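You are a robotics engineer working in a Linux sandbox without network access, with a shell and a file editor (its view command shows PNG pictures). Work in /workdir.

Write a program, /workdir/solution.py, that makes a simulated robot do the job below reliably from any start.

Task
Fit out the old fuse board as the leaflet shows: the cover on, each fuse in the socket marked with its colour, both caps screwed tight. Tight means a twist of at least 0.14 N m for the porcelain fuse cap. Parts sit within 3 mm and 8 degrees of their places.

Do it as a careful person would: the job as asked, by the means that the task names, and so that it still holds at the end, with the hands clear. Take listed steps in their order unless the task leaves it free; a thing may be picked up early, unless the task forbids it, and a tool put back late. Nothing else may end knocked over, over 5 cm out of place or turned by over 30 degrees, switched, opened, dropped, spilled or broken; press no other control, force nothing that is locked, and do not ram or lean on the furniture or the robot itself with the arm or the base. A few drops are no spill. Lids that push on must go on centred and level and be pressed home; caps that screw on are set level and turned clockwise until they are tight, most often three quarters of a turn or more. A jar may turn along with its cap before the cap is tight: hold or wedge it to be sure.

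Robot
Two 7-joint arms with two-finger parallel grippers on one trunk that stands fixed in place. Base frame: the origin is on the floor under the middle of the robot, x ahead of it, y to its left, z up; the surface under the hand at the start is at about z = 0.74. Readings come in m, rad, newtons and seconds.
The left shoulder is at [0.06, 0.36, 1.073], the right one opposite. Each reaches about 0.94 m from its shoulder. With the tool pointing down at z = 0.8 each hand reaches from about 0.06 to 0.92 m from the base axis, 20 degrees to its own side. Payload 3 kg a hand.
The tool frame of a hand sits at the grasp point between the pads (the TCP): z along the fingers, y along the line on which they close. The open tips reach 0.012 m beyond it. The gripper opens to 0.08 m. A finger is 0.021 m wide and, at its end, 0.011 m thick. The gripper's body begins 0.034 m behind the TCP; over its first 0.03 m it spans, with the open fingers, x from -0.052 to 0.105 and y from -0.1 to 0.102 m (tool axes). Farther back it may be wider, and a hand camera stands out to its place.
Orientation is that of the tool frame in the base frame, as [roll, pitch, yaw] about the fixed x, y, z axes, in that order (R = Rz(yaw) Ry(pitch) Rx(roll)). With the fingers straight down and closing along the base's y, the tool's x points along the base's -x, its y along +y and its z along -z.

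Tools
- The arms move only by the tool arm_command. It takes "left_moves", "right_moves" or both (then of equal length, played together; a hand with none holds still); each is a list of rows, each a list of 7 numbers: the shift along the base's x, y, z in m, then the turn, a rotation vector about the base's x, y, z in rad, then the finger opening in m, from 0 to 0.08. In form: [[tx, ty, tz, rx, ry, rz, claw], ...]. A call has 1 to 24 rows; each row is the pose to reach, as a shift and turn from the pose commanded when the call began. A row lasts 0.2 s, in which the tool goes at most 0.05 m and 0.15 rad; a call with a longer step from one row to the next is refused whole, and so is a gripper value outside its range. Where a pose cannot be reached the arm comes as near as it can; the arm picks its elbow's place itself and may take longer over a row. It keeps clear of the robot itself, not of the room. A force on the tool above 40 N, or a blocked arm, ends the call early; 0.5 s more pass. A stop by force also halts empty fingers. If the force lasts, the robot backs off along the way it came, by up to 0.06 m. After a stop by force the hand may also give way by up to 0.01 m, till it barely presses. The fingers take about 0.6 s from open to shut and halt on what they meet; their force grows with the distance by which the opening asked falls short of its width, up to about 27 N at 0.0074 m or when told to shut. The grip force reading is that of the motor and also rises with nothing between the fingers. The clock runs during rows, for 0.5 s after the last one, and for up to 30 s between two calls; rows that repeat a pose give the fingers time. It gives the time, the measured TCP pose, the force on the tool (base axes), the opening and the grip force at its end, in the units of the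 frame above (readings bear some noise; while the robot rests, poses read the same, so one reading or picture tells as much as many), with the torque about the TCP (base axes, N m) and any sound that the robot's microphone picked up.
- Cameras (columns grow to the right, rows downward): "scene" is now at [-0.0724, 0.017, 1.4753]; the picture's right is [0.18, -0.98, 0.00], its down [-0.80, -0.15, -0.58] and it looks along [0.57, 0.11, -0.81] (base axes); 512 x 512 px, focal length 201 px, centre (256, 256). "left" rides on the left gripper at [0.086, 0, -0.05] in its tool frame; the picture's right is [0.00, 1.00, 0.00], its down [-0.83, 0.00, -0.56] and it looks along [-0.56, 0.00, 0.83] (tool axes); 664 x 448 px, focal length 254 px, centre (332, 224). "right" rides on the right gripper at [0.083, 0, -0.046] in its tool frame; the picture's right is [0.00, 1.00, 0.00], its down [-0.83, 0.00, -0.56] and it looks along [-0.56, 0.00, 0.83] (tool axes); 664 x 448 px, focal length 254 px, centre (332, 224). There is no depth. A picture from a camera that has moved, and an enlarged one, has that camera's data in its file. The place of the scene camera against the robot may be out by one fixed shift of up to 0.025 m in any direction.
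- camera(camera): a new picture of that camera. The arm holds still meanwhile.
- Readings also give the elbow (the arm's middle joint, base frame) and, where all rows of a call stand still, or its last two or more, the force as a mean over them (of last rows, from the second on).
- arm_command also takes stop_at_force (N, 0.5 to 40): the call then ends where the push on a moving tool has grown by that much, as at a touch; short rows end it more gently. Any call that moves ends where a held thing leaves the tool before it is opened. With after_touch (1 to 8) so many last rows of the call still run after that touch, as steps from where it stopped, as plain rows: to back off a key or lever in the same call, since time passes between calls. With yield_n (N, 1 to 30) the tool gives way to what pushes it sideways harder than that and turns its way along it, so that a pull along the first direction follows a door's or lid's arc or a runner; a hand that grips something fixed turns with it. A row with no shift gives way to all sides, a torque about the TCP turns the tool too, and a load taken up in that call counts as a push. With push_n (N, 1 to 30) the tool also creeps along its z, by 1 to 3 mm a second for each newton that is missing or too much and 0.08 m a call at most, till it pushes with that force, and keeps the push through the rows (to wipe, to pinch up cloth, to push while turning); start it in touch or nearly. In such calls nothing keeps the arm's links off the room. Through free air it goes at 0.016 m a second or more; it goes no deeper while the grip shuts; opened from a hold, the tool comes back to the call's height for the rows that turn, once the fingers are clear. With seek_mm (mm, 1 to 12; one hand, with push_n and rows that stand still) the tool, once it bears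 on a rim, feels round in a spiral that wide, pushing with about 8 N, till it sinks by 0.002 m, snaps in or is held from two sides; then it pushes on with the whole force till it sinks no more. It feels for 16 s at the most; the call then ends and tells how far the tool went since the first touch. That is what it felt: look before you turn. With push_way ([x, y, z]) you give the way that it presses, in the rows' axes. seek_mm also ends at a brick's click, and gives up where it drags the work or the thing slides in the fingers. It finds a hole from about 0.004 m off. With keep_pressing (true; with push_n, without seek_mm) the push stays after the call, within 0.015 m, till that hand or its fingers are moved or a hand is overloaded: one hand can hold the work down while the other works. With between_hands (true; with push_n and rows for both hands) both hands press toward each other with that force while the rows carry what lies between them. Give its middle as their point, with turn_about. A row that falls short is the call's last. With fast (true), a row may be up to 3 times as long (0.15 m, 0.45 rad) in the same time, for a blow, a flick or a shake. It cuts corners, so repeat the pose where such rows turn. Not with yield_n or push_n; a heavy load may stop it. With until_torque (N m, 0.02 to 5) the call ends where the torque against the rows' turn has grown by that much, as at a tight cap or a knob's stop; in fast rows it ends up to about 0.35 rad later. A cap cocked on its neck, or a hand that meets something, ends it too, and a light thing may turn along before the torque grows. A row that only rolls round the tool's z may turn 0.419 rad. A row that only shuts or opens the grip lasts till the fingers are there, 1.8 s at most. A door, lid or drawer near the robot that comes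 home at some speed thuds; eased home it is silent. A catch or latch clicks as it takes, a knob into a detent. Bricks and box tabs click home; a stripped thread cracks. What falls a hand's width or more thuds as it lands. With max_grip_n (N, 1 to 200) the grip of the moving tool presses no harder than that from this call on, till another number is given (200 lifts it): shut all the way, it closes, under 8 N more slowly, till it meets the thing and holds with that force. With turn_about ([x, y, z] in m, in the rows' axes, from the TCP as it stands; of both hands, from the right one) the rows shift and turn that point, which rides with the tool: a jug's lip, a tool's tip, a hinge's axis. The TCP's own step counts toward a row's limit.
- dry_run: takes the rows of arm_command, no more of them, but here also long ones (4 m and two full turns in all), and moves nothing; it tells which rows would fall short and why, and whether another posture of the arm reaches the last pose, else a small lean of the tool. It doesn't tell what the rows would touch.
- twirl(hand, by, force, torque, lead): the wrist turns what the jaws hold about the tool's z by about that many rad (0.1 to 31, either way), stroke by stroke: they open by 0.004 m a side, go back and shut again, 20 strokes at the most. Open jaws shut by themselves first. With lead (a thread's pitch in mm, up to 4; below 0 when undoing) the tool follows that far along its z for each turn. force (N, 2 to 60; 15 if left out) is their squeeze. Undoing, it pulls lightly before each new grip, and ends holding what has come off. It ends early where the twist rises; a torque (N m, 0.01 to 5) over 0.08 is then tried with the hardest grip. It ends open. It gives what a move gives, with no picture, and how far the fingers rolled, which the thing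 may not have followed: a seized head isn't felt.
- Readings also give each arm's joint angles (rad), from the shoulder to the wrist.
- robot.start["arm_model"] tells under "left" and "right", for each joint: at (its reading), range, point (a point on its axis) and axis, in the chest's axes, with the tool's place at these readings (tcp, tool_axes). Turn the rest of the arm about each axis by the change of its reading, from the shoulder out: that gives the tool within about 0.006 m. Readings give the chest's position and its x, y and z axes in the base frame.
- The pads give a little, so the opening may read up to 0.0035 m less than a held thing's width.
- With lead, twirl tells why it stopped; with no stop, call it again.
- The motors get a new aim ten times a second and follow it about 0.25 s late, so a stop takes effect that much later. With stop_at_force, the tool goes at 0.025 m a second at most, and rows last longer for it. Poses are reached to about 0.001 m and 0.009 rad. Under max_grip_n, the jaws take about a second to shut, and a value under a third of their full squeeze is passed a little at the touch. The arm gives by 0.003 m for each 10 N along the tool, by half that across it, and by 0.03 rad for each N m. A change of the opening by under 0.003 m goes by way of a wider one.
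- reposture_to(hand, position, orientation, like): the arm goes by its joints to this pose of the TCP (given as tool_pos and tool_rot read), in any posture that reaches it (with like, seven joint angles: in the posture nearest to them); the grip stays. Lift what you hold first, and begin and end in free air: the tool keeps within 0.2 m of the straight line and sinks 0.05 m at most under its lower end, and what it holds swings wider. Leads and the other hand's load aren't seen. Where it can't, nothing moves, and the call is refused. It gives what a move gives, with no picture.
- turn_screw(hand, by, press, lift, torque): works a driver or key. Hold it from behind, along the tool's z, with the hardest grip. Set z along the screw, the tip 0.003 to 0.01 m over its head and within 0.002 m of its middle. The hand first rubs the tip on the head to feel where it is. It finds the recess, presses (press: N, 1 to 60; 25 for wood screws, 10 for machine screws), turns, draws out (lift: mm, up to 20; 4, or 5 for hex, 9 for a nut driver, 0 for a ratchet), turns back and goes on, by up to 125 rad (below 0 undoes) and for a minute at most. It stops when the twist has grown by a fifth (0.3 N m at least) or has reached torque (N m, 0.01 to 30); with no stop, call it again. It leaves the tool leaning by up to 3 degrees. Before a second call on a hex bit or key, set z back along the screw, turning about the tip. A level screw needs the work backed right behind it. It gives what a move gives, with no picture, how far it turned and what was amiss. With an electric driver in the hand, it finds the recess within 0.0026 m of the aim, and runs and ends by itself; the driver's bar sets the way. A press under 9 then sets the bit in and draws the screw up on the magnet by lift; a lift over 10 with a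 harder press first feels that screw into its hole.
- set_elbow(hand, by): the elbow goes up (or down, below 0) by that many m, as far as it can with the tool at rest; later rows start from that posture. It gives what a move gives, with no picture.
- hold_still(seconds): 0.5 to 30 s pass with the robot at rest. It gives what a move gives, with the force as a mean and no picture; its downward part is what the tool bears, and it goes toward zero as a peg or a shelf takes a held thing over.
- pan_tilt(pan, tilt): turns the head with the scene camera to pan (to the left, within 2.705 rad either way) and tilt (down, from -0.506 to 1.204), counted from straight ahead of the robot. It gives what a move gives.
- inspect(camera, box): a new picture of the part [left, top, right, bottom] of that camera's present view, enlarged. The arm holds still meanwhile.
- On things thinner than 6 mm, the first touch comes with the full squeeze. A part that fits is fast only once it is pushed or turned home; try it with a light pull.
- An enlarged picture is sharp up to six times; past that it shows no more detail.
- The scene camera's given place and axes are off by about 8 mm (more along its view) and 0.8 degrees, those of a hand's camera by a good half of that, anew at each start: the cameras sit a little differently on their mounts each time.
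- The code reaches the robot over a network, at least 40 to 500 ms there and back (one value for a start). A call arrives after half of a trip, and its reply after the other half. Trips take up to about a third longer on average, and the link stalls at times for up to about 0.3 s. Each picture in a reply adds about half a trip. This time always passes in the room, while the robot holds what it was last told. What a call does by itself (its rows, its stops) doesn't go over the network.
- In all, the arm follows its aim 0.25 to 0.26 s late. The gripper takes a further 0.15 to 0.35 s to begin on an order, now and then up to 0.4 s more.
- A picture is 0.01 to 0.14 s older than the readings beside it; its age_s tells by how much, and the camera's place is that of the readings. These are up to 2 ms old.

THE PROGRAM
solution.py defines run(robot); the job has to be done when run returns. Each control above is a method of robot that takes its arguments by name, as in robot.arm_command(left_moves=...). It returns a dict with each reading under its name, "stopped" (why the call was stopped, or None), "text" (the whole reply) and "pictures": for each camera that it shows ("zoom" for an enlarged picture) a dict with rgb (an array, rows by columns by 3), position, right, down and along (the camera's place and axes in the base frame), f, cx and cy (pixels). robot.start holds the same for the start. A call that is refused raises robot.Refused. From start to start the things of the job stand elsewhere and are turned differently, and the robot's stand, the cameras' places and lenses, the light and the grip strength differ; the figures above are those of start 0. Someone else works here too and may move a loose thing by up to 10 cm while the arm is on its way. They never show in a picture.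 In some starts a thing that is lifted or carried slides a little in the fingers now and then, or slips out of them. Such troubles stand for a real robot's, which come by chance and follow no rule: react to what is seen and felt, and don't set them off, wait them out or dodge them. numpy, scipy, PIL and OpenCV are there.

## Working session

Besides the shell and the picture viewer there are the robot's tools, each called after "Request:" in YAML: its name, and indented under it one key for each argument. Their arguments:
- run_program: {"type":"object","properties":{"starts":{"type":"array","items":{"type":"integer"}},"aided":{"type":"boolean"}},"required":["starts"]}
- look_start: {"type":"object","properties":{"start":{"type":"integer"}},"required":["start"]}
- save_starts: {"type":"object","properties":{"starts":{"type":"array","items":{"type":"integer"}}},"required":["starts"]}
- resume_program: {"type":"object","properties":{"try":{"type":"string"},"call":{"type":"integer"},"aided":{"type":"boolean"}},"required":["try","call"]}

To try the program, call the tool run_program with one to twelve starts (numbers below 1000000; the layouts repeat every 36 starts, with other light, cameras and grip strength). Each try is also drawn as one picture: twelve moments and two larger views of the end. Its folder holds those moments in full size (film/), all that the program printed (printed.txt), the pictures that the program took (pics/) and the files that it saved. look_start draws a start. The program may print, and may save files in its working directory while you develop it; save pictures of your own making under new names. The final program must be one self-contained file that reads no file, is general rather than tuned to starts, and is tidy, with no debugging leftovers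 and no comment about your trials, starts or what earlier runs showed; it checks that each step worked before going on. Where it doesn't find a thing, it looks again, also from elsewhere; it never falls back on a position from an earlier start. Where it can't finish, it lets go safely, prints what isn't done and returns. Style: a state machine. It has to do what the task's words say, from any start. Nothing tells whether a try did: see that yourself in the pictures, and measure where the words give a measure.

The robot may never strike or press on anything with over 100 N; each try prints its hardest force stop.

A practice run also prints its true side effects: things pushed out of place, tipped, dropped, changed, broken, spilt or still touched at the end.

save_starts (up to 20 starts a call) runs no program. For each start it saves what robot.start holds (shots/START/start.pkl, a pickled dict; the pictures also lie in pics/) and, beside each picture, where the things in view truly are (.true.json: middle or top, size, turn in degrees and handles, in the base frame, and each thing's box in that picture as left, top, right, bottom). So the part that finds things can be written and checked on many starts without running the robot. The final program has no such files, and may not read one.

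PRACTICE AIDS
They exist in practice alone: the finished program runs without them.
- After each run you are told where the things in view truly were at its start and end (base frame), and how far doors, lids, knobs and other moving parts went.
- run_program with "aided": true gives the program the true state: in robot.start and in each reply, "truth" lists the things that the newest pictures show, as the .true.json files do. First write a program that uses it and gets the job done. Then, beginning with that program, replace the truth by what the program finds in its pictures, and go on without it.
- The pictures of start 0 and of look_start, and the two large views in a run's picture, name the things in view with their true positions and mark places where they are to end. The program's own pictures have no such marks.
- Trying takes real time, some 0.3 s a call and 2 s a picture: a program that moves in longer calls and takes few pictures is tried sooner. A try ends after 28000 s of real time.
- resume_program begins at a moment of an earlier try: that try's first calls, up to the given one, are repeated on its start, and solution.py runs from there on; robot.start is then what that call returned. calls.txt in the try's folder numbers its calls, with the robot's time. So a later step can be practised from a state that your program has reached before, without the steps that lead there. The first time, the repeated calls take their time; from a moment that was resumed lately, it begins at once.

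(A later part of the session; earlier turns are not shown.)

```bash
cd /workdir && cat src/a_shapes.py src/b_vision.py
```

```text
"""Fit out the fuse board: the cover, the green fuse, the red fuse, then both caps.

Things are found with the hand cameras, by laying their known outlines on the pictures' edges. Each part is
looked at before it is gripped, measured in the fingers before it is put in, and looked at again in its place.
The job itself is the state machine Job at the end of this file.
"""
from contextlib import suppress
from copy import copy
from dataclasses import dataclass, replace
from functools import cached_property
from itertools import chain, product

import cv2
import numpy as np
from scipy.spatial import cKDTree
from scipy.spatial.transform import Rotation

MM = 0.001
TABLE = 0.74
UP = np.array([0.0, 0.0, 1.0])
UPRIGHT = np.eye(4)


class Setback(Exception):
    """A step did not work out."""


# ---------------------------------------------------------------- poses (4 x 4 matrices)

def frame(shift=(0, 0, 0), turn=(0, 0, 0)):
    """The pose with this shift and rotation vector."""
    pose = np.eye(4)
    pose[:3, :3] = cv2.Rodrigues(np.array(turn, float))[0]
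    pose[:3, 3] = shift
    return pose


def spin(angle):
    return frame(turn=angle * UP)


def raised(pose, by):
    return frame(by * UP) @ pose


def backed(pose, by):
    """A tool pose drawn back along its fingers."""
    return pose @ frame(-by * UP)


def inverse(pose):
    return np.linalg.inv(pose)


def apply(pose, points):
    return np.asarray(points) @ pose[:3, :3].T + pose[:3, 3]


def rotvec(pose):
    return Rotation.from_matrix(pose[:3, :3]).as_rotvec()


def unit(vectors):
    return vectors / (np.linalg.norm(vectors, axis=-1, keepdims=True) + 1e-12)


def distance(one, other):
    return float(np.linalg.norm(one - other))


def wrap(angle):
    return (angle + np.pi) % (2 * np.pi) - np.pi


def swing(start, end):
    """The rotation vector that turns one direction into another by the shortest way."""
    normal = np.cross(start, end)
    return unit(normal) * np.arctan2(np.linalg.norm(normal), start @ end)


def pointing_down(at, yaw, tilt=0.0):
    """A tool pose. At yaw 0 the camera looks along +x; a positive tilt lifts the camera's side of the hand."""
    return frame(at, yaw * UP) @ frame(turn=(0, np.pi + tilt, 0))


# ---------------------------------------------------------------- shapes (mm, foot at z = 0)

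def drum(material, *profile, at=(0, 0)):
    """A convex round piece, given by (radius, height) pairs."""
    angles = np.linspace(0, 2 * np.pi, 48, endpoint=False)
    circle = np.column_stack([np.cos(angles), np.sin(angles), 0 * angles])
    return material, np.vstack([circle * radius + (*at, z) for radius, z in profile]) * MM


def block(material, length, width, low, high, at=(0, 0), bevel=0):
    """A box with bevelled edges; points are spread over its top so that it can serve as an obstacle."""
    points = []
    for axis in range(3):
        half = np.array([length, width, high - low]) / 2 - bevel * (np.arange(3) != axis)
        points += product(*((-h, h) for h in half))
    points += product(*(np.linspace(-h, h, int(h / 4) + 2) for h in half[:2]), [half[2]])
    return material, (np.array(points) + (*at, (low + high) / 2)) * MM


def fuse_shape(colour):
    return [drum("porcelain", (4.5, 6), (10.7, 12.4), (10.7, 19.6)),
            drum(colour, (10.75, 19.6), (10.75, 44.2)),
            drum("porcelain", (10.7, 44.2), (10.7, 45.7), (7, 50)),
            drum(colour, (4.6, 50.1))]


SOCKET_X, SOCKET_Y, LABEL_Y, SLAB_TOP, RIM_TOP = (-31, 31), 16, -38, 21, 62.2


def board_shape(labels=("green", "red"), covered=False):
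    pieces = [block("slate", 200, 130, 1, SLAB_TOP, bevel=2.4)]
    pieces += [drum("brass", (4.1, 21), (2.5, 22.8), at=at) for at in product((-88, 88), (-53, 53))]
    if covered:
        pieces.append(block("brown", 122, 54, SLAB_TOP, 57, at=(0, SOCKET_Y), bevel=1.2))
    for x, colour in zip(SOCKET_X, labels):
        at = x, SOCKET_Y
        if not covered:
            pieces.append(drum("porcelain", (22, SLAB_TOP), (22, 41.4), (19, 50.3), at=at))
        pieces += [drum("porcelain", (19, 57 if covered else 50.3), (19, 61.2), (18, RIM_TOP), at=at),
                   drum("hollow", (14.5, 62), at=at), block(colour, 42, 28, 20.9, 21.1, at=(x, LABEL_Y))]
    return pieces


SHAPES = {
    "board": board_shape(),
    "cover": [block("brown", 122, 54, 0, 36, bevel=1.2)] + [drum("hole", (20, 36.1), at=(x, 0)) for x in SOCKET_X],
    "green fuse": fuse_shape("green"),
    "red fuse": fuse_shape("red"),
    "cap": [drum("brass", (12.2, 0), (13.3, 2), (13.3, 12.2)), drum("porcelain", (17.1, 13), (17.2, 28.5), (15.1, 33)),
            drum("hole", (11, -0.1))],
    "stand": [block("wood", 144, 44, 0, 26, bevel=1), drum("blue", (10.7, 26), (10.7, 50.2)),
              drum("porcelain", (10.7, 50.2), (10.7, 51.7), (7, 56)), drum("blue", (4.6, 56.1))],
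    "leaflet": [("porcelain", np.array([(96.5 * x, 212 * y, 265 * (1 - abs(x)))
                                        for x, y in product(np.linspace(-1, 1, 41), np.linspace(-1, 1, 31))]) * MM)],
}


@dataclass(eq=False)
class Thing:
    kind: str
    pose: np.ndarray
    score: float = 0.0
    shape: list = None
    support: float = 0.0  # how many more of its edge points were found than missed

    def __post_init__(self):
        self.shape = self.shape or SHAPES[self.kind]

    @property
    def at(self):
        return self.pose[:3, 3]

    @property
    def points(self):
        return apply(self.pose, np.vstack([points for _, points in self.shape]))

    @property
    def middle(self):
        points = apply(inverse(self.pose), self.points)
        return apply(self.pose, (points.min(0) + points.max(0)) / 2)

    @property
    def radius(self):
        return np.linalg.norm((self.points - self.middle)[:, :2], axis=1).max()


# A round part can be upright, lie on its side, be about to topple onto it, or stand on its head;
# the cover can be upright, stand on an end, lie on a side, or lie on its top.
ROUND_TURNS = (0, 0, 0), (0, np.pi / 2, 0), (0, np.pi / 2 + 0.3, 0), (0, np.pi, 0)
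COVER_TURNS = (0, 0, 0), (0, -np.pi / 2, 0), (np.pi / 2, 0, 0), (0, np.pi, 0)


def stances(kind):
    """The poses in which a part rests over the origin, the nearest to upright first."""
    found = []
    for turn in COVER_TURNS if kind == "cover" else ROUND_TURNS:
        points = Thing(kind, frame(turn=turn)).points
        shift = (points.min(0) + points.max(0)) * (-0.5, -0.5, 0) - points.min(0) * UP
        found.append(frame(shift, turn) if any(turn) else UPRIGHT)
    return found


# ---------------------------------------------------------------- seeing

# Range of (lightness, greenness, warmth) of each material, against the table's own.
MATERIALS = {
    "table": ((-1.0, 0.6), (-0.04, 0.05), (-0.08, 0.1)),
    "porcelain": ((-0.3, 1.2), (-0.14, -0.045), (-0.08, 0.14)),
    "slate": ((-1.6, -0.15), (-0.16, -0.055), (-0.22, 0.02)),
    "brown": ((-1.6, -0.15), (-0.28, -0.11), (0.06, 0.5)),
    "red": ((-1.0, 0.5), (-0.8, -0.22), (0.12, 0.8)),
    "green": ((-1.0, 0.4), (0.06, 0.6), (-0.3, 0.06)),
    "blue": ((-1.2, 0.3), (-0.3, -0.05), (-0.8, -0.2)),
    "brass": ((-1.0, 0.7), (-0.08, 0.2), (0.15, 0.7)),
    "wood": ((-0.5, 0.7), (-0.11, 0.03), (0.17, 0.5)),
    "hole": ((-2.6, -0.6), (-0.14, 0.08), (-0.15, 0.2)),
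    "hollow": ((-2.0, 0.2), (-0.14, 0.1), (-0.15, 0.4)),
}
COLOUR_STEP = np.array([0.3, 0.04, 0.08])
TYPICAL = {name: np.mean(ranges, axis=1) / COLOUR_STEP for name, ranges in MATERIALS.items()}
OPPONENT = np.array([[0.33, 0.33, 0.33], [-3.0, 6.0, -3.0], [1.5, 0.0, -1.5]])
MASKED = 255
GLARE = 150  # from this brightness on, edges are washed out
# What the hand hides of its own camera's picture: (inner y, outer y, z) of pad and finger, and the palm's edge.
FINGER_SECTIONS = ((0, 0.013, 0.014), (0, 0.013, -0.011)), ((0.002, 0.015, -0.008), (0.004, 0.036, -0.07))
PALM_EDGE = 0.7


def colour_features(rgb):
    red, green, blue = np.moveaxis(np.log(np.maximum(rgb, 0) + 8), -1, 0)
    return np.stack([(red + green + blue) / 3, green - (red + blue) / 2, (red - blue) / 2], -1)


def sample(image, pixels):
    """The image's values at (rows x columns x 2) pixel positions."""
    return cv2.remap(image, np.float32(pixels), None, cv2.INTER_LINEAR)


def look_up(numbers, pixels):
    """The same for an image of piece numbers."""
    return cv2.remap(numbers, np.float32(pixels), None, cv2.INTER_NEAREST, borderValue=MASKED)


class View:
    """A hand camera's picture. mount, the correction of the camera's place, is shared by all its views."""

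    def __init__(self, picture, tool, opening, mount):
        self.rgb = picture["rgb"].astype(np.float32)
        self.focal = picture["f"]
        self.centre = np.array([picture["cx"], picture["cy"]]) - 0.5
        axes = Rotation.from_matrix(np.column_stack([picture[k] for k in ("right", "down", "along")]))
        self.given = frame(picture["position"], axes.as_rotvec())
        self.tool, self.mount = tool, mount
        self.maps = {}
        self.masked = np.zeros(self.rgb.shape[:2], np.uint8)
        self.masked[max(0, int(self.centre[1] + PALM_EDGE * self.focal)):] = 1
        for side, section in product((-1, 1), FINGER_SECTIONS):
            self.hide(apply(tool, [(x, side * (opening / 2 + y), z) for inner, outer, z in section
                                   for x, y in product((-0.012, 0.012), (inner, outer))]))

    @property
    def pose(self):
        return self.given @ frame(self.mount[:3], self.mount[3:])

    def project(self, points):
        pose = self.pose
        local = (points - pose[:3, 3]) @ pose[:3, :3]
        return self.centre + self.focal * local[..., :2] / np.maximum(local[..., 2:], 0.005)

    def hide(self, points):
        """Leave out of all searches what the picture shows between these points."""
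        cv2.fillConvexPoly(self.masked, cv2.convexHull(np.int32(self.project(points))), 1)

    def without(self, thing):
        """A copy of this view in which the thing's place is left out."""
        view = copy(self)
        view.masked = self.masked.copy()
        view.hide(thing.points)
        return view

    def shows(self, points):
        """For each point: is it in the picture, and not hidden?"""
        return sample(1 - np.float32(self.masked), self.project(points))

    def covers(self, thing, point):
        """Does the thing's outline enclose this point in the picture?"""
        outline = cv2.convexHull(np.float32(self.project(thing.points)))
        return cv2.pointPolygonTest(outline, self.project(point).tolist(), False) > 0

    @cached_property
    def colours(self):
        """Colour features of each pixel against those of the table round it."""
        features = colour_features(cv2.GaussianBlur(self.rgb, (0, 0), 0.8))
        coarse = features[::4, ::4]
        table = (np.abs(coarse[..., 1] - 0.12) < 0.05) & (coarse[..., 0] > np.median(coarse[..., 0]) - 0.7)
        usual = np.median(coarse[table], axis=0) if table.any() else np.float32([4.8, 0.11, 0.04])
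        weight = np.float32(table & (np.abs(coarse[..., 2] - usual[2]) < 0.12))
        local = cv2.GaussianBlur((coarse - usual) * weight[..., None], (0, 0), 9)
        local /= cv2.GaussianBlur(weight, (0, 0), 9)[..., None] + 0.03
        return features - usual - cv2.resize(local, features.shape[1::-1])

    def map(self, material):
        """How well each pixel fits a material, from 0 to 1."""
        if material not in self.maps:
            low, high = np.float32(MATERIALS[material]).T
            miss = (np.clip(self.colours, low, high) - self.colours) / np.float32(COLOUR_STEP)
            self.maps[material] = np.exp(-8 * (miss ** 2).sum(-1))
        return self.maps[material] * (1 - self.masked)

    def explained(self, known):
        """How well each pixel fits what should be there: the table, and the known things on it."""
        outlines = list(chain(*map(self.outlines, known)))
        numbers = self.draw(outlines)
        materials = ["table"] + [entry[0] for entry in outlines]
        return sum(self.map(name) * (numbers == number) for number, name in enumerate(materials))

    def outlines(self, thing):
        """The thing's pieces from back to front: material, and the outline in its own axes and in pixels."""
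        eye = apply(inverse(thing.pose), self.pose[:3, 3])
        found = []
        for material, points in thing.shape:
            level = points[0, 2]
            if level == points[-1, 2] and (eye[2] - level) * level < 0:  # a flat piece on the far face
                continue
            pixels = self.project(apply(thing.pose, points))
            hull = cv2.convexHull(np.float32(pixels), returnPoints=False)[:, 0]
            order = abs(eye[2] - (points[0, 2] + points[-1, 2]) / 2), np.linalg.norm(eye - points[0])
            found.append((order, material, points[hull], pixels[hull]))
        return [entry[1:] for entry in sorted(found, key=lambda entry: entry[0], reverse=True)]

    def draw(self, outlines):
        """An image of piece numbers; 0 is the background."""
        numbers = np.zeros(self.rgb.shape[:2], np.uint8)
        for number, (_, _, pixels) in enumerate(outlines, 1):
            cv2.fillConvexPoly(numbers, np.int32(np.clip(pixels, -3e4, 3e4) * 16), number, shift=4)
        numbers[self.masked > 0] = MASKED
        return numbers

    def edges(self, thing, reach, behind=None):
        """Search the picture across the thing's outlines, up to reach pixels to each side.

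        Gives points of the thing, their normals in the picture, the pixels where their edges are, and how
        clear each edge is."""
        backdrop = self.outlines(behind) if behind else []
        outlines = backdrop + self.outlines(thing)
        numbers = self.draw(outlines)
        materials = np.array(["table"] + [entry[0] for entry in outlines])
        typical = np.array([TYPICAL[name] for name in materials])
        points, normals, owners = [], [], []
        for number, (_, corners, pixels) in enumerate(outlines[len(backdrop):], len(backdrop) + 1):
            sides = np.roll(pixels, -1, axis=0) - pixels
            ends = np.r_[0, np.cumsum(np.linalg.norm(sides, axis=1))]
            marks = np.linspace(0, ends[-1], int(np.clip(ends[-1] / 4, 12, 90)), endpoint=False)
            side = np.minimum(np.searchsorted(ends, marks, "right"), len(sides)) - 1
            points.append(np.column_stack([np.interp(marks, ends, np.r_[c, c[0]]) for c in corners.T]))
            normals.append(unit(sides[side]) @ [[0, -1], [1, 0]])
            owners.append(np.full(len(marks), number))
        points, normals, owners = map(np.concatenate, (points, normals, owners))
        places = apply(thing.pose, points)
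        pixels = self.project(places)
        beside = look_up(numbers, pixels[:, None] + normals[:, None] * np.c_[[-1.5, 2.0, -reach - 3, reach + 3]])
        keep = (beside[:, 0] == owners) & (beside[:, 1] < owners) & (beside[:, 2:] != MASKED).all(1)
        contrast = typical[owners] - typical[beside[:, 1] * keep]
        keep &= np.linalg.norm(contrast, axis=1) > 1
        if behind:  # the board's raised pieces may hide what is lower than they are
            blinds = self.draw([entry for entry in backdrop if entry[1][:, 2].max() > 0.03])
            keep &= (places[:, 2] > TABLE + (RIM_TOP + 1) * MM) | (look_up(blinds, pixels[None])[0] == 0)
        points, normals, pixels, contrast = points[keep], normals[keep], pixels[keep], unit(contrast[keep])
        if not keep.any():
            return points, normals, pixels, np.zeros(0)

        steps = np.arange(-reach - 3, reach + 4)
        line = pixels[:, None] + normals[:, None] * steps[:, None]
        aside = normals[:, None, ::-1] * (1, -1)
        profile = sum(sample(self.rgb, line + k * aside) for k in (-1, 0, 1)) / 3
        features = colour_features(profile) / COLOUR_STEP
        drop = features[:, 1:-5] + features[:, 2:-4] - features[:, 4:-2] - features[:, 5:-1]
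        response = np.einsum("nkc,nc->nk", drop, contrast) / 2
        holes = materials[owners[keep]] == "hole"  # what shows through a hole may be lighter or darker
        response[holes] = np.abs(drop[holes, :, 0]) / 2
        response *= np.maximum(1, profile.mean((1, 2)) / GLARE)[:, None] ** 2
        best = np.argmax(response * (1 - 0.4 * (steps[3:-3] / reach) ** 2), axis=1)
        rows = np.arange(len(best))
        window = profile[rows[:, None], best[:, None] + np.arange(7)] @ OPPONENT.T
        inner, outer = window[:, :2].mean(1), window[:, -2:].mean(1)
        share = np.einsum("nkc,nc->nk", window[:, 1:-1] - outer[:, None], inner - outer)
        share /= ((inner - outer) ** 2).sum(1, keepdims=True) + 1e-6
        offset = steps[3:-3][best] + np.clip(share.sum(1) - 2.5, -1.5, 1.5)
        return points, normals, pixels + normals * offset[:, None], np.clip(response[rows, best] - 0.4, 0, 1)


def fit(thing, views, slack, start_within, axes=UPRIGHT, behind=None, mount_slack=np.zeros(6)):
    """Move a thing until its outlines lie on the pictures' edges, and score the match.

    slack is how far it may stray along and about the axes (0: not at all); behind is the board, if the thing may be
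    seen against it. With mount_slack the camera's mount is fitted as well."""
    slack = np.r_[slack, mount_slack]
    free = slack > 0
    mount, first_mount, first = views[0].mount, views[0].mount.copy(), thing.pose
    pivot = frame(thing.middle, rotvec(axes))
    change = np.zeros(12)

    def settle(values):
        change[free] = values * slack[free]
        thing.pose = pivot @ frame(change[:3], change[3:6]) @ inverse(pivot) @ first
        mount[:] = first_mount + change[6:]

    def misses():
        return np.concatenate([((view.project(apply(thing.pose, points)) - seen) * normals).sum(1)
                               for view, (points, normals, seen, _) in zip(views, found)])

    values = np.zeros(free.sum())
    scales = np.array([view.focal / distance(view.pose[:3, 3], pivot[:3, 3]) for view in views])
    for within in np.maximum(start_within * np.array([1, 0.6, 0.3, 0.15, 0]), 0.0006):
        reaches = np.int32(np.clip(within * scales, 2, 30))
        found = [view.edges(thing, reach, behind) for view, reach in zip(views, reaches)]
        clear = np.concatenate([entry[3] for entry in found])
        if clear.sum() < 8:
            thing.score = thing.support = 0.0
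            return thing
        spread = np.concatenate([np.full(len(entry[3]), 0.3 * reach) for entry, reach in zip(found, reaches)])
        miss = misses()
        slopes = []
        for nudge in np.eye(len(values)) * 0.01:
            settle(values + nudge)
            slopes.append((misses() - miss) / 0.01)
        slopes, step = np.array(slopes), np.zeros(len(values))
        for _ in range(6):
            weight = 0.2 * clear / (spread ** 2 + (miss + step @ slopes) ** 2)
            step = -np.linalg.solve(slopes * weight @ slopes.T + np.eye(len(values)), slopes @ (weight * miss) + values)
        values += step
        settle(values)
    hits = clear * (np.abs(misses()) < np.maximum(1.3, 2.5 * spread - 1))
    thing.score, thing.support = float(hits.mean()), float((2 * hits - 1).sum())
    return thing
```

```bash
cd /workdir && cat src/c_detect.py src/d_scene.py
```

```text
# For each kind: its telling materials (the first shows when it is upright), the height and the radius of that
# patch, and the turns to try.
CUES = {
    "board": (["slate"], 0.02, 0.09, np.arange(0, 360, 10)),
    "cover": (["brown"], 0.025, 0.055, np.arange(0, 180, 10)),
    "stand": (["blue"], 0.04, 0.016, np.arange(0, 180, 10)),
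    "green fuse": (["green"], 0.034, 0.014, [0]),
    "red fuse": (["red"], 0.034, 0.014, [0]),
    "cap": (["porcelain", "brass"], 0.026, 0.017, [0]),
}
CELL = 0.003
GRID = np.stack(np.meshgrid(np.arange(0.1, 1.15, CELL), np.arange(-0.9, 0.65, CELL), [0.0]), -1)[:, :, 0]
DISC = np.array([spot for spot in product(np.linspace(-1, 1, 29), repeat=2) if np.hypot(*spot) <= 1])
CUBE = np.array(list(product(np.linspace(-1, 1, 9), repeat=3)))
SQUARE = CUBE[CUBE[:, 2] == 0]
ON_TABLE = np.array([0.01, 0.01, 0.004, 0, 0, 0.2])


def patches(views, materials, radius, heights, known=()):
    """Where at these heights most pictures show these materials unexpectedly, the clearest place first."""
    narrow, wide = ((int(factor * radius / CELL) | 1,) * 2 for factor in (1.7, 5))
    grounds = [view.explained(known) for view in views]
    images = [np.dstack([np.max([view.map(name) - ground for name in materials], axis=0, initial=0), ground])
              for view, ground in zip(views, grounds)]
    levels, layers = [GRID + (TABLE + height) * UP for height in heights], []
    for level in levels:
        plans = [sample(image, view.project(level)) for view, image in zip(views, images)]
        plan, ground = cv2.split(np.sort(plans, axis=0)[len(views) // 2])
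        patch = cv2.blur(cv2.blur(plan, narrow), narrow) - 0.7 * cv2.blur(plan, wide)
        layers.append((patch, patch * cv2.blur(ground, wide) ** 2))
    patch, strength = np.max(layers, axis=0)
    places = np.choose(np.argmax(layers, axis=0)[0][..., None], levels)
    peaks = (patch == cv2.dilate(patch, np.ones(narrow))) & (strength > 0.005)
    return places[peaks][np.argsort(-strength[peaks])]


def by_colour(views, kind, poses, lattice, known=()):
    """A thing in each of these poses, shifted within the lattice to suit the pictures' colours; the best first."""
    nudges = lattice * (0.01 + 0.3 * CUES[kind][2])
    first = Thing(kind, poses[0])
    globe = first.middle + np.linalg.norm(first.points - first.middle, axis=1).max() * unit(CUBE)
    matches = 0
    for view in views:
        middle, ground = view.project(first.middle), view.explained(known)
        probes = middle + np.linalg.norm(view.project(globe) - middle, axis=1).max() * DISC
        drawn = []
        for pose in poses:
            outlines = view.outlines(Thing(kind, pose))
            names = np.array([""] + [entry[0] for entry in outlines] + [""])
            drawn.append(names.take(look_up(view.draw(outlines), probes[None])[0], mode="clip"))
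        shifted = probes[:, None] + view.project(first.middle + nudges) - middle
        matches = matches + 0.4 * sample(ground, shifted).sum(0)  # a part stands free
        for name in {material for material, _ in SHAPES[kind]}:
            gain = view.map(name) * (2 if name in ("red", "green") else 1) - ground
            matches = matches + np.float32(np.array(drawn) == name) @ sample(gain, shifted)
    return [Thing(kind, frame(nudges[matches[k].argmax()]) @ poses[k]) for k in np.argsort(-matches.max(1))]


def share_in_view(view, thing):
    return float(view.shows(thing.points[None]).mean())


def bare_share(view, thing, shrink):
    """How much of the thing's shrunken outline the picture shows as bare table."""
    points = thing.middle + shrink * (thing.points - thing.middle)
    return float(sample(view.map("table"), view.project(points[None])).mean())


def detect(view, kind):
    """The things of one kind that a picture shows upright on the table, the surest first."""
    materials, height, radius, turns = CUES[kind]
    slack = ON_TABLE * (1, 1, 1, 1, 1, len(turns) > 1)
    found = []
    for place in patches([view], materials[:1], radius, [height])[:3 if len(turns) > 1 else 6]:
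        poses = [frame(place - height * UP, np.radians(turn) * UP) for turn in turns]
        thing = by_colour([view], kind, poses, SQUARE)[0]
        if share_in_view(view, thing) > 0.6:
            fit(thing, [view], slack, 0.005 + 0.1 * radius)
            sight = thing.at - view.pose[:3, 3]
            thing.pose = frame(sight * (TABLE - thing.at[2]) / sight[2]) @ thing.pose
            found.append(thing)
    return sorted(found, key=lambda thing: -thing.score)


def survey_maps(views):
    """Two maps of the table, 1 where it is bare, -1 where not, 0 where unseen: by the pictures' mean, and by any."""
    points = GRID + TABLE * UP
    bare = np.array([sample(view.map("table"), view.project(points)) for view in views])
    seen = np.array([view.shows(points) for view in views])
    return (2 * bare - seen).sum(0) / np.maximum(seen.sum(0), 1), 2 * bare.max(0) - seen.max(0)


def cells(points):
    return (points[..., :2] - GRID[0, 0, :2]) / CELL


def find_leaflets(views, plans, in_front):
    """The leaflets that face a point, found by the notch of their width that they leave in the bare table."""
    step = 0.005
    span = np.arange(-140, 141) * step
    patch = np.stack(np.meshgrid(span + 0.55, span, [0.0]), -1)[:, :, 0]
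    depth, side = np.meshgrid(np.arange(-12, 13) * step, np.abs(np.arange(-50, 51)) * step)
    edge = np.float32(-np.sign(depth) * (np.abs(depth) < 0.027) * (side < 0.208))
    ends = np.float32((depth > 0) * (side > 0.213) * (side < 0.242))
    found = []
    for angle in np.radians(np.arange(-90, 91, 2)):
        points = apply(spin(angle), patch)
        edge_fit, ends_fit = (cv2.filter2D(sample(plan, cells(points)), -1, kernel / np.abs(kernel).sum())
                              for plan, kernel in zip(plans, (edge, ends)))
        score = (edge_fit + 0.3 * ends_fit) * (edge_fit > 0.55) * (ends_fit > 0.2)
        score *= patch[..., 0] > apply(spin(-angle), in_front)[0] + 0.05
        peaks = (score == cv2.dilate(score, np.ones((41, 41)))) & (score > 0.75)
        found += [Thing("leaflet", frame(foot + TABLE * UP, angle * UP) @ frame((0.0965, 0, 0)), value)
                  for foot, value in zip(points[peaks], score[peaks])]
    return apart([leaflet for leaflet in found if all(bare_share(view, leaflet, 0.9) < 0.2 for view in views)], 0.4)


def apart(things, gap):
    """The things without those that lie near a surer one."""
    kept = []
    for thing in sorted(things, key=lambda thing: -thing.score):
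        if all(distance(thing.middle[:2], other.middle[:2]) > gap for other in kept):
            kept.append(thing)
    return kept


# ---------------------------------------------------------------- what stands on the table

GLIMPSED, FAINT, SURE = 0.25, 0.4, 0.6  # match scores: enough at close range, worth a closer look, beyond doubt
FLAT = np.array([0.01, 0.01, 0, 0, 0, 0.1])
RESTING = np.array([0.01, 0.01, 0.002, 0, 0, 0.2])
LEANING = np.array([0.01, 0.01, 0.01, 0.3, 0.3, 0.3])
LOOSE_KINDS = "cover", "green fuse", "red fuse", "cap", "stand"


class Scene:
    """The board with what is fitted to it, the leaflets, and the loose things."""

    def __init__(self, board):
        self.board = board
        self.labels = "green", "red"
        self.fitted = {}
        self.leaflets, self.loose = [], []
        self.bare = np.zeros(GRID.shape[:2], np.float32)

    def survey(self, views):
        """Take stock from whole pictures of the board's surroundings."""
        spots = apply(self.board.pose, np.array([[(x + shift, LABEL_Y, SLAB_TOP) for x in SOCKET_X]
                                                 for shift in (-18, 18)]) * MM)
        greenness = sum(sample(view.map("green") - view.map("red"), view.project(spots)).sum(0) for view in views)
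        self.labels = ("green", "red") if greenness[0] > greenness[1] else ("red", "green")
        self.reshape_board()
        plans = survey_maps(views)
        self.bare = plans[0]
        self.leaflets = find_leaflets(views, plans, self.board.at)
        for view in views:
            self.note(view)

    def note(self, view):
        """Bring the things that stand upright on the table up to date with a whole picture."""
        self.loose = [thing for thing in self.loose if bare_share(view, thing, 0.5) < 0.75]
        for thing in chain(*(detect(view, kind) for kind in LOOSE_KINDS)):
            if thing.score > SURE and not self.behind_fixtures(view, thing):
                self.loose = [old for old in self.loose if old.kind != thing.kind or distance(old.at, thing.at) > 0.02]
            if thing.score > FAINT and not self.behind_fixtures(view, thing):
                self.loose.append(thing)
        self.loose = apart(self.loose, 0.027)

    def behind_fixtures(self, view, thing):
        return any(view.covers(fixture, thing.at) for fixture in [self.board, *self.leaflets])

    def settle(self, part):
        """Enter a part that was seen well, in place of all that was taken to be there."""
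        outline = cKDTree(np.vstack([part.points, part.middle])[:, :2])
        self.loose = [thing for thing in self.loose if outline.query(thing.middle[:2])[0] > 0.009] + [part]

    def suspects(self, views, kind):
        """Places on the table or on the board where the pictures hint at a part of this kind."""
        for view, leaflet in product(views, self.leaflets):
            view.hide(leaflet.points)
        over_board = (np.abs(apply(inverse(self.board.pose), GRID)[..., :2]) < (0.11, 0.075)).all(-1, keepdims=True)
        tallest = max(Thing(kind, stance).middle[2] for stance in stances(kind)) + 0.01
        heights = [np.where(over_board, height, min(height, tallest)) for height in np.arange(0.012, 0.1, 0.01)]
        materials, _, radius, _ = CUES[kind]
        return patches(views, materials, radius, heights, self.known)

    def identify(self, views, kind, place, likely):
        """The part near this place, in whichever pose fits all pictures best; the likely one is tried as well."""
        middle = Thing(kind, UPRIGHT).middle
        turns = Rotation.random(1500 if kind == "cover" else 300, random_state=0).as_rotvec()
        guesses = by_colour(views, kind, [frame(place, turn) @ frame(-middle) for turn in turns], CUBE, self.known)[:6]
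        guesses += [Thing(kind, guess.pose @ frame(middle, (np.pi, 0, 0)) @ frame(-middle)) for guess in guesses]
        for guess, within in product([*guesses, likely], (0.01, 0.004)):
            fit(guess, views, LEANING, within, behind=self.board)
        return max((guess for guess in [*guesses, likely] if not self.is_taken(guess)), default=Thing(kind, UPRIGHT),
                   key=lambda thing: thing.support * (1.3 if thing is likely else 1))

    @property
    def known(self):
        return [thing for thing in self.loose if thing.kind == "stand" and thing.score > SURE] + [self.board]

    def is_taken(self, part):
        """Does this lie where a part already sits on the board?"""
        fitted = [Thing(kind, self.place_on_board(label, PARTS[kind].seat)) for label, kind in self.fitted.items()]
        return any(distance(other.middle, part.middle) < (0.025 if other.kind == part.kind else 0.008)
                   for other in fitted)

    def follow_board(self, *views):
        """Fit the board anew, wherever in the pictures it now is; tells whether it was found."""
        nearby = (frame((x, y, 0)) @ self.board.pose for x, y in product((0, -0.014, 0.014), repeat=2))
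        for poses in (lambda: nearby, lambda: [board.pose for board in detect(views[-1], "board")]):
            for pose in poses():
                board = fit(Thing("board", pose, shape=self.board.shape), views, FLAT, 0.008)
                if board.score > SURE:
                    self.board = board
                    return True
        return False

    def place_on_board(self, label, height):
        """The pose over the socket with this label, or between both sockets for None."""
        x = SOCKET_X[self.labels.index(label)] if label else 0
        return self.board.pose @ frame((x * MM, SOCKET_Y * MM, height))

    def reshape_board(self):
        """Let the board's shape include the parts on it."""
        self.board.shape = board_shape(self.labels, covered=None in self.fitted)
        for label in set(self.fitted) - {None}:
            kind = self.fitted[label]
            seat = inverse(self.board.pose) @ self.place_on_board(label, PARTS[kind].seat)
            pieces = [(material, apply(seat, points)) for material, points in SHAPES[kind]]
            self.board.shape += [(material, np.maximum(points, (-1, -1, RIM_TOP * MM)))
                                 for material, points in pieces if points[:, 2].max() > RIM_TOP * MM]

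    def obstacles(self, but=None):
        return np.vstack([thing.points for thing in [self.board, *self.leaflets, *self.loose] if thing is not but])

    def free_spots(self, radius, but=None):
        """Places on the table with nothing within this radius, the nearest to the board first."""
        size = int(2 * (radius + 0.01) / CELL) | 1
        spots = GRID[::10, ::10][cv2.blur(self.bare, (size, size))[::10, ::10] > 0.85] + TABLE * UP
        spots = spots[cKDTree(self.obstacles(but)[:, :2]).query(spots[:, :2])[0] > radius + 0.02]
        return sorted(spots, key=lambda spot: distance(spot, self.board.at))
```

```bash
cd /workdir && cat src/e_arm.py src/f_plan.py
```

```text
# ---------------------------------------------------------------- moving

ROW_SHIFT, ROW_TURN, MAX_ROWS = 0.045, 0.14, 24
TOUCH, STEP = 4, 0.004  # the force that counts as a touch, and the length of a careful step
OVER_ALL = 1.05  # a height of the TCP at which the hand clears the leaflets
MOST_WINDING = 0.7
# The hand as boxes (low and high corner, tool axes, y >= 0); the fingers' y counts from the pad's face.
FINGER_BOXES = np.array([[(-11, 0, -9), (11, 12, 12)], [(-11, 2, -34), (11, 25, -9)]]) * MM
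BODY_BOXES = np.array([[(-31, 0, -105), (31, 103, -34)], [(-53, 0, -90), (0, 55, -38)],
                       [(0, 0, -80), (106, 22, -34)], [(-52, 0, -270), (52, 52, -105)],
                       [(-80, 0, -145), (0, 82, -105)]]) * MM


def step_between(start, end):
    return np.r_[end[:3, 3] - start[:3, 3], rotvec(end @ inverse(start))]


def lowest(pose, boxes):
    """The height of these boxes' lowest corner over the TCP."""
    up = np.array([pose[2, 0], -abs(pose[2, 1]), pose[2, 2]])
    return (boxes.mean(1) @ up - np.ptp(boxes, axis=1) / 2 @ np.abs(up)).min()


def least_gap(pose, boxes, points):
    """The least distance of these points from the boxes of a hand in this pose."""
    local = apply(inverse(pose), points)
    local[:, 1] = np.abs(local[:, 1])
    outside = np.maximum(np.abs(local[:, None] - boxes.mean(1)) - np.ptp(boxes, axis=1) / 2, 0)
    return np.sqrt((outside ** 2).sum(-1).min(initial=1))


class Arm:
    """One arm with its hand and camera. readings, the robot's latest, is shared with the other arm."""

    def __init__(self, robot, side, readings):
        self.robot, self.side, self.readings = robot, side, readings
        model = robot.start["arm_model"][side]
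        self.shoulder = np.add(readings["chest position"], np.array(model["point"][0]) @ readings["chest axes"])
        self.mirror = np.sign(np.dot(model["axis"][6], model["tool_axes"][2]))  # the arms are mirror images
        low, high = model["range"][6]
        self.mid_roll, self.half_roll = -self.mirror * (low + high) / 2, (high - low) / 2
        self.resting = pointing_down(self.shoulder + (0.17, 0.19 * np.sign(self.shoulder[1]), 0.03), 0.0)
        self.opening = 0.08
        self.mount = np.zeros(6)
        self.calibrated = False
        self.spoilt = []  # tool poses that came to nothing
        self.first_view = View(robot.start["pictures"][side], self.pose, self.gap, self.mount)
        self.camera = inverse(self.pose) @ self.first_view.given

    @property
    def pose(self):
        turn = Rotation.from_euler("xyz", self.readings[f"{self.side}_tool_rot"])
        return frame(self.readings[f"{self.side}_tool_pos"], turn.as_rotvec())

    @property
    def gap(self):
        return self.readings[f"{self.side}_opening"]

    @property
    def twist(self):
        return self.readings[f"{self.side}_ft_torque"][2]

    @property
    def height(self):
        return self.pose[2, 3]

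    @property
    def roll(self):
        return self.split(self.pose)[6]

    @property
    def joints(self):
        return self.readings[f"{self.side}_joint angles"]

    # -- what the arm can reach, and what it would touch

    def bearing(self, point):
        return np.arctan2(point[1] - self.shoulder[1], point[0] - self.shoulder[0])

    def split(self, pose):
        """A tool pose as bearing and distance from the shoulder, height, lean, and roll from mid range."""
        at, lean = pose[:3, 3], swing(-UP, pose[:3, 2])
        ahead = -(frame(turn=-lean) @ pose)[:3, 0]
        roll = wrap(np.arctan2(ahead[1], ahead[0]) - self.bearing(at) - self.mid_roll)
        return np.r_[self.bearing(at), distance(at[:2], self.shoulder[:2]), at[2], lean, roll]

    def join(self, values):
        bearing, out, height, *lean, roll = values
        at = *(self.shoulder[:2] + out * np.array([np.cos(bearing), np.sin(bearing)])), height
        return frame(at, lean) @ pointing_down((0, 0, 0), bearing + self.mid_roll + roll)

    def wrist(self, pose):
        along = pose[:3, 2]
        flange = pose[:3, 3] - 0.207 * along
        out = flange - self.shoulder
        return flange - 0.088 * unit(out - (out @ along) * along)

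    def forearm(self, pose):
        """Points inside the forearm: along it, in its bulge beside the wrist, and where the wrist may hang lowest."""
        wrist, along = self.wrist(pose), pose[:3, 2]
        out = wrist - self.shoulder
        length, left = np.linalg.norm(out), unit(np.cross(UP, out))
        dip = 0.21 + np.arccos(min(1, length / 0.786 + 0.0606 / length))
        hinge = unit(np.cross(apply(frame(turn=dip * left), out), along))
        return np.vstack([wrist - np.outer((0, 0.1, 0.2), unit(out)),
                          wrist + 0.05 * self.mirror * np.sign(hinge @ left) * hinge,
                          pose[:3, 3] - 0.207 * along - 0.09 * (UP - along[2] * along)])

    def overreach(self, pose):
        """By how much the pose is too far from the shoulder, and too near (scaled down, for wider margins)."""
        wrist = self.wrist(pose) - self.shoulder
        length = np.linalg.norm(wrist)
        by_other_arm = 0.29 - distance(backed(pose, 0.1)[:2, 3], self.shoulder[:2] * (1, -1))
        return max(length - 0.711, by_other_arm), 0.4 * max(0.185 - length, 0.13 - np.linalg.norm(wrist[:2]))

    def within_reach(self, pose):
        """The pose, moved level to or from the shoulder as far as the arm asks."""
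        outward = unit((pose[:3, 3] - self.shoulder) * (1, 1, 0))
        for _ in range(60):
            far, near = self.overreach(pose)
            if max(far, near) < -0.02:
                break
            pose = frame(0.01 * np.sign(near - far) * outward) @ pose
        return pose

    def clearance(self, pose, points, opening=None, load=None):
        """The least distance of hand and forearm from these points, and of the hand's body from the table.

        The fingers count if their opening is given, and so does a load (its points in the tool's axes)."""
        boxes = BODY_BOXES if opening is None else np.vstack([BODY_BOXES, FINGER_BOXES + (0, opening / 2, 0)])
        if load is not None:
            boxes = np.vstack([boxes, [(load.min(0), load.max(0))]])
        if pose[2, 3] + lowest(pose, boxes) < TABLE + 0.002:
            return -1.0
        points = points[((points - pose[:3, 3]) ** 2).sum(1) < 0.16]
        forearm = self.forearm(pose)
        return min(least_gap(pose, boxes, points), pose[2, 3] + lowest(pose, BODY_BOXES) - TABLE + 0.001,
                   np.sqrt(((points[:, None] - forearm) ** 2).sum(-1).min(initial=1)) - 0.085,
                   forearm[:, 2].min() - TABLE - 0.075)

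    def path(self, poses, step):
        """Close poses from the first of these through the others, round the shoulder and within the wrist's range."""
        found = []
        for start, end in zip(map(self.split, poses), map(self.split, poses[1:])):
            length = np.linalg.norm((end - start) * (max(start[1], end[1]), 1, 1, 0.25, 0.25, 0.25, 0.25))
            found += map(self.join, np.linspace(start, end, int(length / step) + 2)[1:])
        return found

    def viewpoint(self, target, roll=0.0):
        """A tool pose over all things from which the camera faces the target, or as nearly as the arm can."""
        poses = []
        for tilt in (-0.2, 0.0, 0.2, 0.4):
            pose = pointing_down((0, 0, OVER_ALL), self.bearing(target) + roll, tilt)
            camera = pose @ self.camera
            seen = camera[:3, 3] + camera[:3, 2] * (target[2] - camera[2, 3]) / camera[2, 2]
            poses.append(frame(target - seen) @ pose)
        return self.within_reach(min(poses, key=lambda pose: max(*self.overreach(pose), -0.03)))

    # -- commands

    def call(self, control, **arguments):
        reply = getattr(self.robot, control)(**arguments)
        self.readings.update(reply)
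        return reply

    def rows(self, rows, **options):
        """Play rows of shift and turn; tells whether the call was stopped."""
        moves = [[*map(float, row), float(self.opening)] for row in rows]
        return bool(self.call("arm_command", **{f"{self.side}_moves": moves}, **options)["stopped"])

    def go(self, *poses, pace=1.0, **options):
        """Move through these poses; tells whether the move was stopped or fell short."""
        ahead = self.path([self.pose, *poses], 0.005)
        while ahead:
            start, rows = self.pose, [np.zeros(6)]
            steps = [step_between(start, pose) for pose in ahead]
            for done, step in enumerate(steps, 1):
                following = (steps[done] if done < len(steps) else np.inf) - rows[-1]
                if np.linalg.norm(following[:3]) > ROW_SHIFT * pace or np.linalg.norm(following[3:]) > ROW_TURN:
                    rows.append(step)
                    if len(rows) > MAX_ROWS or np.linalg.norm(step[3:]) > 2.9:
                        break
            if self.rows(rows[1:], **options) or self.way_to(ahead[done - 1]) is None:
                return True
            ahead = ahead[done:]
        return False

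    def way_to(self, pose):
        """The shift and turn to a pose that the tool should be at or near; None if it is not."""
        step = step_between(self.pose, pose)
        return step if np.linalg.norm(step[:3]) < 0.015 and np.linalg.norm(step[3:]) < 0.12 else None

    def creep(self, pose, share=1.0, down=0.0):
        """Go slowly this share of the way to a near pose, and down; tells whether something was touched."""
        step = self.way_to(pose)
        if step is None:
            raise Setback("the arm fell short of its pose")
        step = share * step - (0, 0, down, 0, 0, 0)
        count = int(np.linalg.norm(step[:3]) / 0.0015) + 1
        return self.rows(np.linspace(0 * step, step, count + 1)[1:], stop_at_force=TOUCH)

    def sink(self, pose, height):
        """Come down on a pose from this height over it; tells whether something was touched.

        Poses scatter, so misses count by half."""
        heights, step = np.linspace(height, 0, int(height / (2 * STEP)) + 1, endpoint=False, retstep=True)
        return (self.go(raised(pose, height), stop_at_force=TOUCH)
                or any(self.creep(raised(pose, left), 0.5, -step) for left in heights))

    def screw(self, angle, step, lead=0.0, **options):
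        """Turn clockwise (back, below 0) in rows of this step, sinking by lead per turn; tells whether stopped."""
        angles = np.linspace(0, angle, int(np.ceil(abs(angle) / step)) + 1)[1:]
        return self.rows([(0, 0, -lead * a / (2 * np.pi), 0, 0, -a) for a in angles], **options)

    def reposture(self, pose):
        """Go by the joints to high over this pose, and end with the elbow straight up."""
        pose = self.within_reach(raised(pose, OVER_ALL + 0.07 - pose[2, 3]))
        first, last = self.bearing(self.wrist(pose)), -self.split(pose)[6] - self.mid_roll
        with suppress(self.robot.Refused):
            self.call("reposture_to", hand=self.side, position=pose[:3, 3].tolist(),
                      orientation=Rotation.from_matrix(pose[:3, :3]).as_euler("xyz").tolist(),
                      like=[float(self.mirror * first), 0, 0, self.joints[3], 0, 1, float(self.mirror * last)])

    def unwind(self):
        """Moves that go round in circles wind the first joint up against the third; undo that."""
        if abs(self.mirror * self.joints[0] - self.bearing(self.wrist(self.pose))) > MOST_WINDING:
            self.go(self.within_reach(raised(self.pose, OVER_ALL + 0.07 - self.height)))
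            self.reposture(self.pose)

    def grip(self, opening):
        self.opening = opening
        self.rows([np.zeros(6)])

    def look(self, zoom_on=None):
        """A new picture: the whole view, or enlarged so that it just holds these points."""
        if zoom_on is None:
            picture = self.robot.camera(camera=self.side)["pictures"][self.side]
        else:
            whole = self.first_view
            pixels = whole.project(apply(whole.tool @ inverse(self.pose), zoom_on))
            size = np.array(whole.rgb.shape[1::-1])
            half = size / 2 * np.clip((np.ptp(pixels, axis=0) / size).max() * 1.2, 0.25, 1)
            middle = np.clip((pixels.min(0) + pixels.max(0)) / 2, half, size - half)
            box = [int(value) for value in (*(middle - half), *(middle + half))]
            picture = self.robot.inspect(camera=self.side, box=box)["pictures"]["zoom"]
        return View(picture, self.pose, self.gap, self.mount)


# ---------------------------------------------------------------- the parts and how to hold them

@dataclass(frozen=True)
class Part:
    width: float  # between the pads
    tips: float  # height of the finger tips over its foot, to carry it
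    tips_home: float  # the same, to press or screw it home
    seat: float  # height of its foot over the table when it is home
    entry: float  # height of its foot over the seat where it first comes near the board's parts
    spins: int  # how many turns about its axis are tried; each leaves it looking the same
    lean: float  # if it leans more than this in its place, it is taken out again
    likeness: float = SURE  # the least match score, seen from close by


FUSE = Part(0.0215, 0.024, 0.035, 0.029, 0.034, 24, 0.35)
PARTS = {"cover": Part(0.054, 0.007, 0.014, 0.021, 0.042, 2, 0.1, FAINT), "green fuse": FUSE, "red fuse": FUSE,
         "cap": Part(0.034, 0.007, 0.013, 0.0525, 0.027, 24, 0.15, 0.5)}
THREAD_DEPTH, THREAD_PITCH, TIGHT_TWIST = 0.0085, 0.0036, 0.19
MID_STROKE, STROKE = 1.15, 2.5  # the wrist screws in the part of its range that keeps the camera off the trunk
TILTS = 0, 0.2, -0.2, 0.3, -0.3, 0.4, -0.4, 0.5, -0.5, 0.6, 0.75
LEAST_DIP = 0.3  # of the fingers' direction
HOVER, SPARE_OPENING, ROOMY, LONGEST_SLIDE = 0.06, 0.014, 0.025, 0.025


@dataclass(eq=False)
class Grip:
    hold: np.ndarray  # the tool's pose in the part's axes
    width: float
    cost: float
    fits: bool = True  # False: the fingers would be where the board is

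    @property
    def opening(self):
        return self.width + SPARE_OPENING


@dataclass(eq=False)
class Plan:
    cost: float
    arm: Arm
    grip: Grip
    pick: np.ndarray
    spot: np.ndarray = None  # where the part is to be put down on the way; None if it goes straight to the board
    setbacks: int = 0  # since the part was gripped


def holding_at(tips, tilt=0.0, offset=0.0, yaw=0.0):
    """A hold that has the lowest corner of the fingers at this height, and the TCP this far along x."""
    hold = pointing_down((offset, 0, 0), yaw, tilt)
    return raised(hold, tips - lowest(hold, FINGER_BOXES))


def cover_grips():
    """Across its width, upright or overturned; by a corner of its side; and through its holes."""
    _, _, on_side, on_top = stances("cover")
    part, found = PARTS["cover"], []
    for tilt, offset in product(TILTS, (0, 0.025, -0.025, 0.045, -0.045)):
        hold = holding_at(part.tips + 0.015 * abs(tilt), tilt, offset)  # a tilted palm must stay over its long top
        cost = 1.5 * abs(tilt) + 10 * abs(offset)
        found += [Grip(hold, part.width, cost), Grip(inverse(on_top) @ hold, part.width, cost + 2, False)]
    found += [Grip(holding_at(part.tips_home + 0.004, tilt), part.width, 1.5) for tilt in (0, 0.3, -0.3)]
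    for tilt, yaw in product((0.75, 0.5, -0.5), (0, np.pi)):
        hold = inverse(on_side) @ spin(yaw) @ holding_at(0.03, tilt, np.sign(tilt) * 0.054)
        found.append(Grip(hold, 0.036, 2, False))
    for tilt, (offset, width, cost) in product(TILTS, ((0, 0.0225, 1), (0.056, 0.011, 1.4), (-0.056, 0.011, 1.4))):
        found.append(Grip(holding_at(0.019, tilt, offset, np.pi / 2), width, cost + abs(tilt), False))
    return found + [Grip(spin(np.pi / 2) @ holding_at(0.023, 0.8, 0.005), 0.0225, 2, False)]


def round_grips(kind):
    """From above: upright; standing on its head; and lying on its side, across it or else by both ends."""
    _, lying, _, on_head = stances(kind)
    part, length, found = PARTS[kind], on_head[2, 3], []
    for tilt, higher in product(TILTS, (0, 1)):  # higher up, it may be taken out of a corner
        tips = part.tips_home + 0.002 if higher else part.tips
        found += [Grip(holding_at(tips, tilt), part.width, higher + 1.5 * abs(tilt)),
                  Grip(inverse(on_head) @ holding_at(tips - 0.003, tilt), part.width, higher + 2, False)]
        for yaw in (0, np.pi):
            hold = inverse(lying) @ holding_at(0.004 + 0.0025 * higher, tilt, lying[0, 3] + part.tips + 0.014, yaw)
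            fits = workable(raised(hold, TABLE + part.seat))
            found.append(Grip(hold, part.width, higher + 2 + abs(tilt) / 2, fits))
    for yaw, along, tilt in product((0, np.pi), (0.014, length - 0.003), (0, 0.3, -0.3, 0.6, -0.6)):
        hold = inverse(lying) @ holding_at(0.0065, tilt, lying[0, 3] + along, yaw)
        found.append(Grip(hold, part.width, 4 + abs(tilt) / 2, False))
    for yaw, aside, tips in product((-np.pi / 2, np.pi / 2), (0, -0.005, 0.005), (0.004, 0.007)):
        hold = inverse(lying) @ frame((0, aside, 0)) @ holding_at(tips, yaw=yaw)
        found.append(Grip(hold, length, 2.5 + 100 * (abs(aside) + tips), False))
    return found


def grips(kind):
    """The ways to hold a part that keep the palm off it, the plainest first."""
    found = cover_grips() if kind == "cover" else round_grips(kind)
    points = Thing(kind, UPRIGHT).points
    found = [grip for grip in found if least_gap(grip.hold, BODY_BOXES, points) > 0.001]
    return sorted(found, key=lambda grip: grip.cost)


def workable(pose):
    """Do the fingers point down and close about level, with the hand over the table?"""
    return (pose[2, 2] < -LEAST_DIP and abs(pose[2, 1]) < 0.5
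            and pose[2, 3] + lowest(pose, np.vstack([BODY_BOXES, FINGER_BOXES])) > TABLE + 0.002)


def tool_poses(kind, where, hold):
    """The workable tool poses that hold a part resting there."""
    angles = np.linspace(0, 2 * np.pi, PARTS[kind].spins, endpoint=False)
    if kind != "cover":  # count from the turn at which the fingers close level
        angles += np.arctan2(where[2, 1], where[2, 0])
    return [pose for pose in (where @ spin(angle) @ hold for angle in angles) if workable(pose)]


def best_pose(arm, poses, obstacles, opening=None):
    """The cost of the best of these tool poses, and that pose; None if the arm can take none of them."""
    best, roll_now = (np.inf, None), arm.roll
    for pose in poses:
        roll = arm.split(pose)[6]
        strain = max(*arm.overreach(pose), *arm.overreach(raised(pose, 0.04)))
        inward = pose[:2, 2] @ unit(arm.shoulder - pose[:3, 3])[:2]
        cost = 0.06 * abs(roll) + 0.03 * abs(roll - roll_now) + 25 * max(0, strain + 0.015)
        cost += 3 * max(0, 0.22 - distance((pose @ arm.camera)[:2, 3], arm.shoulder[:2]))
        cost += 2 * abs(pose[2, 1]) + 2 * max(0, inward - 0.4) + 3 * max(0, pose[2, 2] + 0.6)
        failures = sum(max(0, 1 - np.linalg.norm((pose - other) * (1, 1, 1, 20))) for other in arm.spoilt)
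        cost += failures
        if cost < best[0] and strain < 0 and abs(roll) < arm.half_roll - 0.3 and failures < 1.2:
            gap = min(arm.clearance(backed(pose, back), obstacles, opening) for back in (0, HOVER / 2, HOVER))
            cost += max(0, 1 - gap / ROOMY)
            if gap > 0.003 and cost < best[0]:
                best = cost, pose
    return best
```

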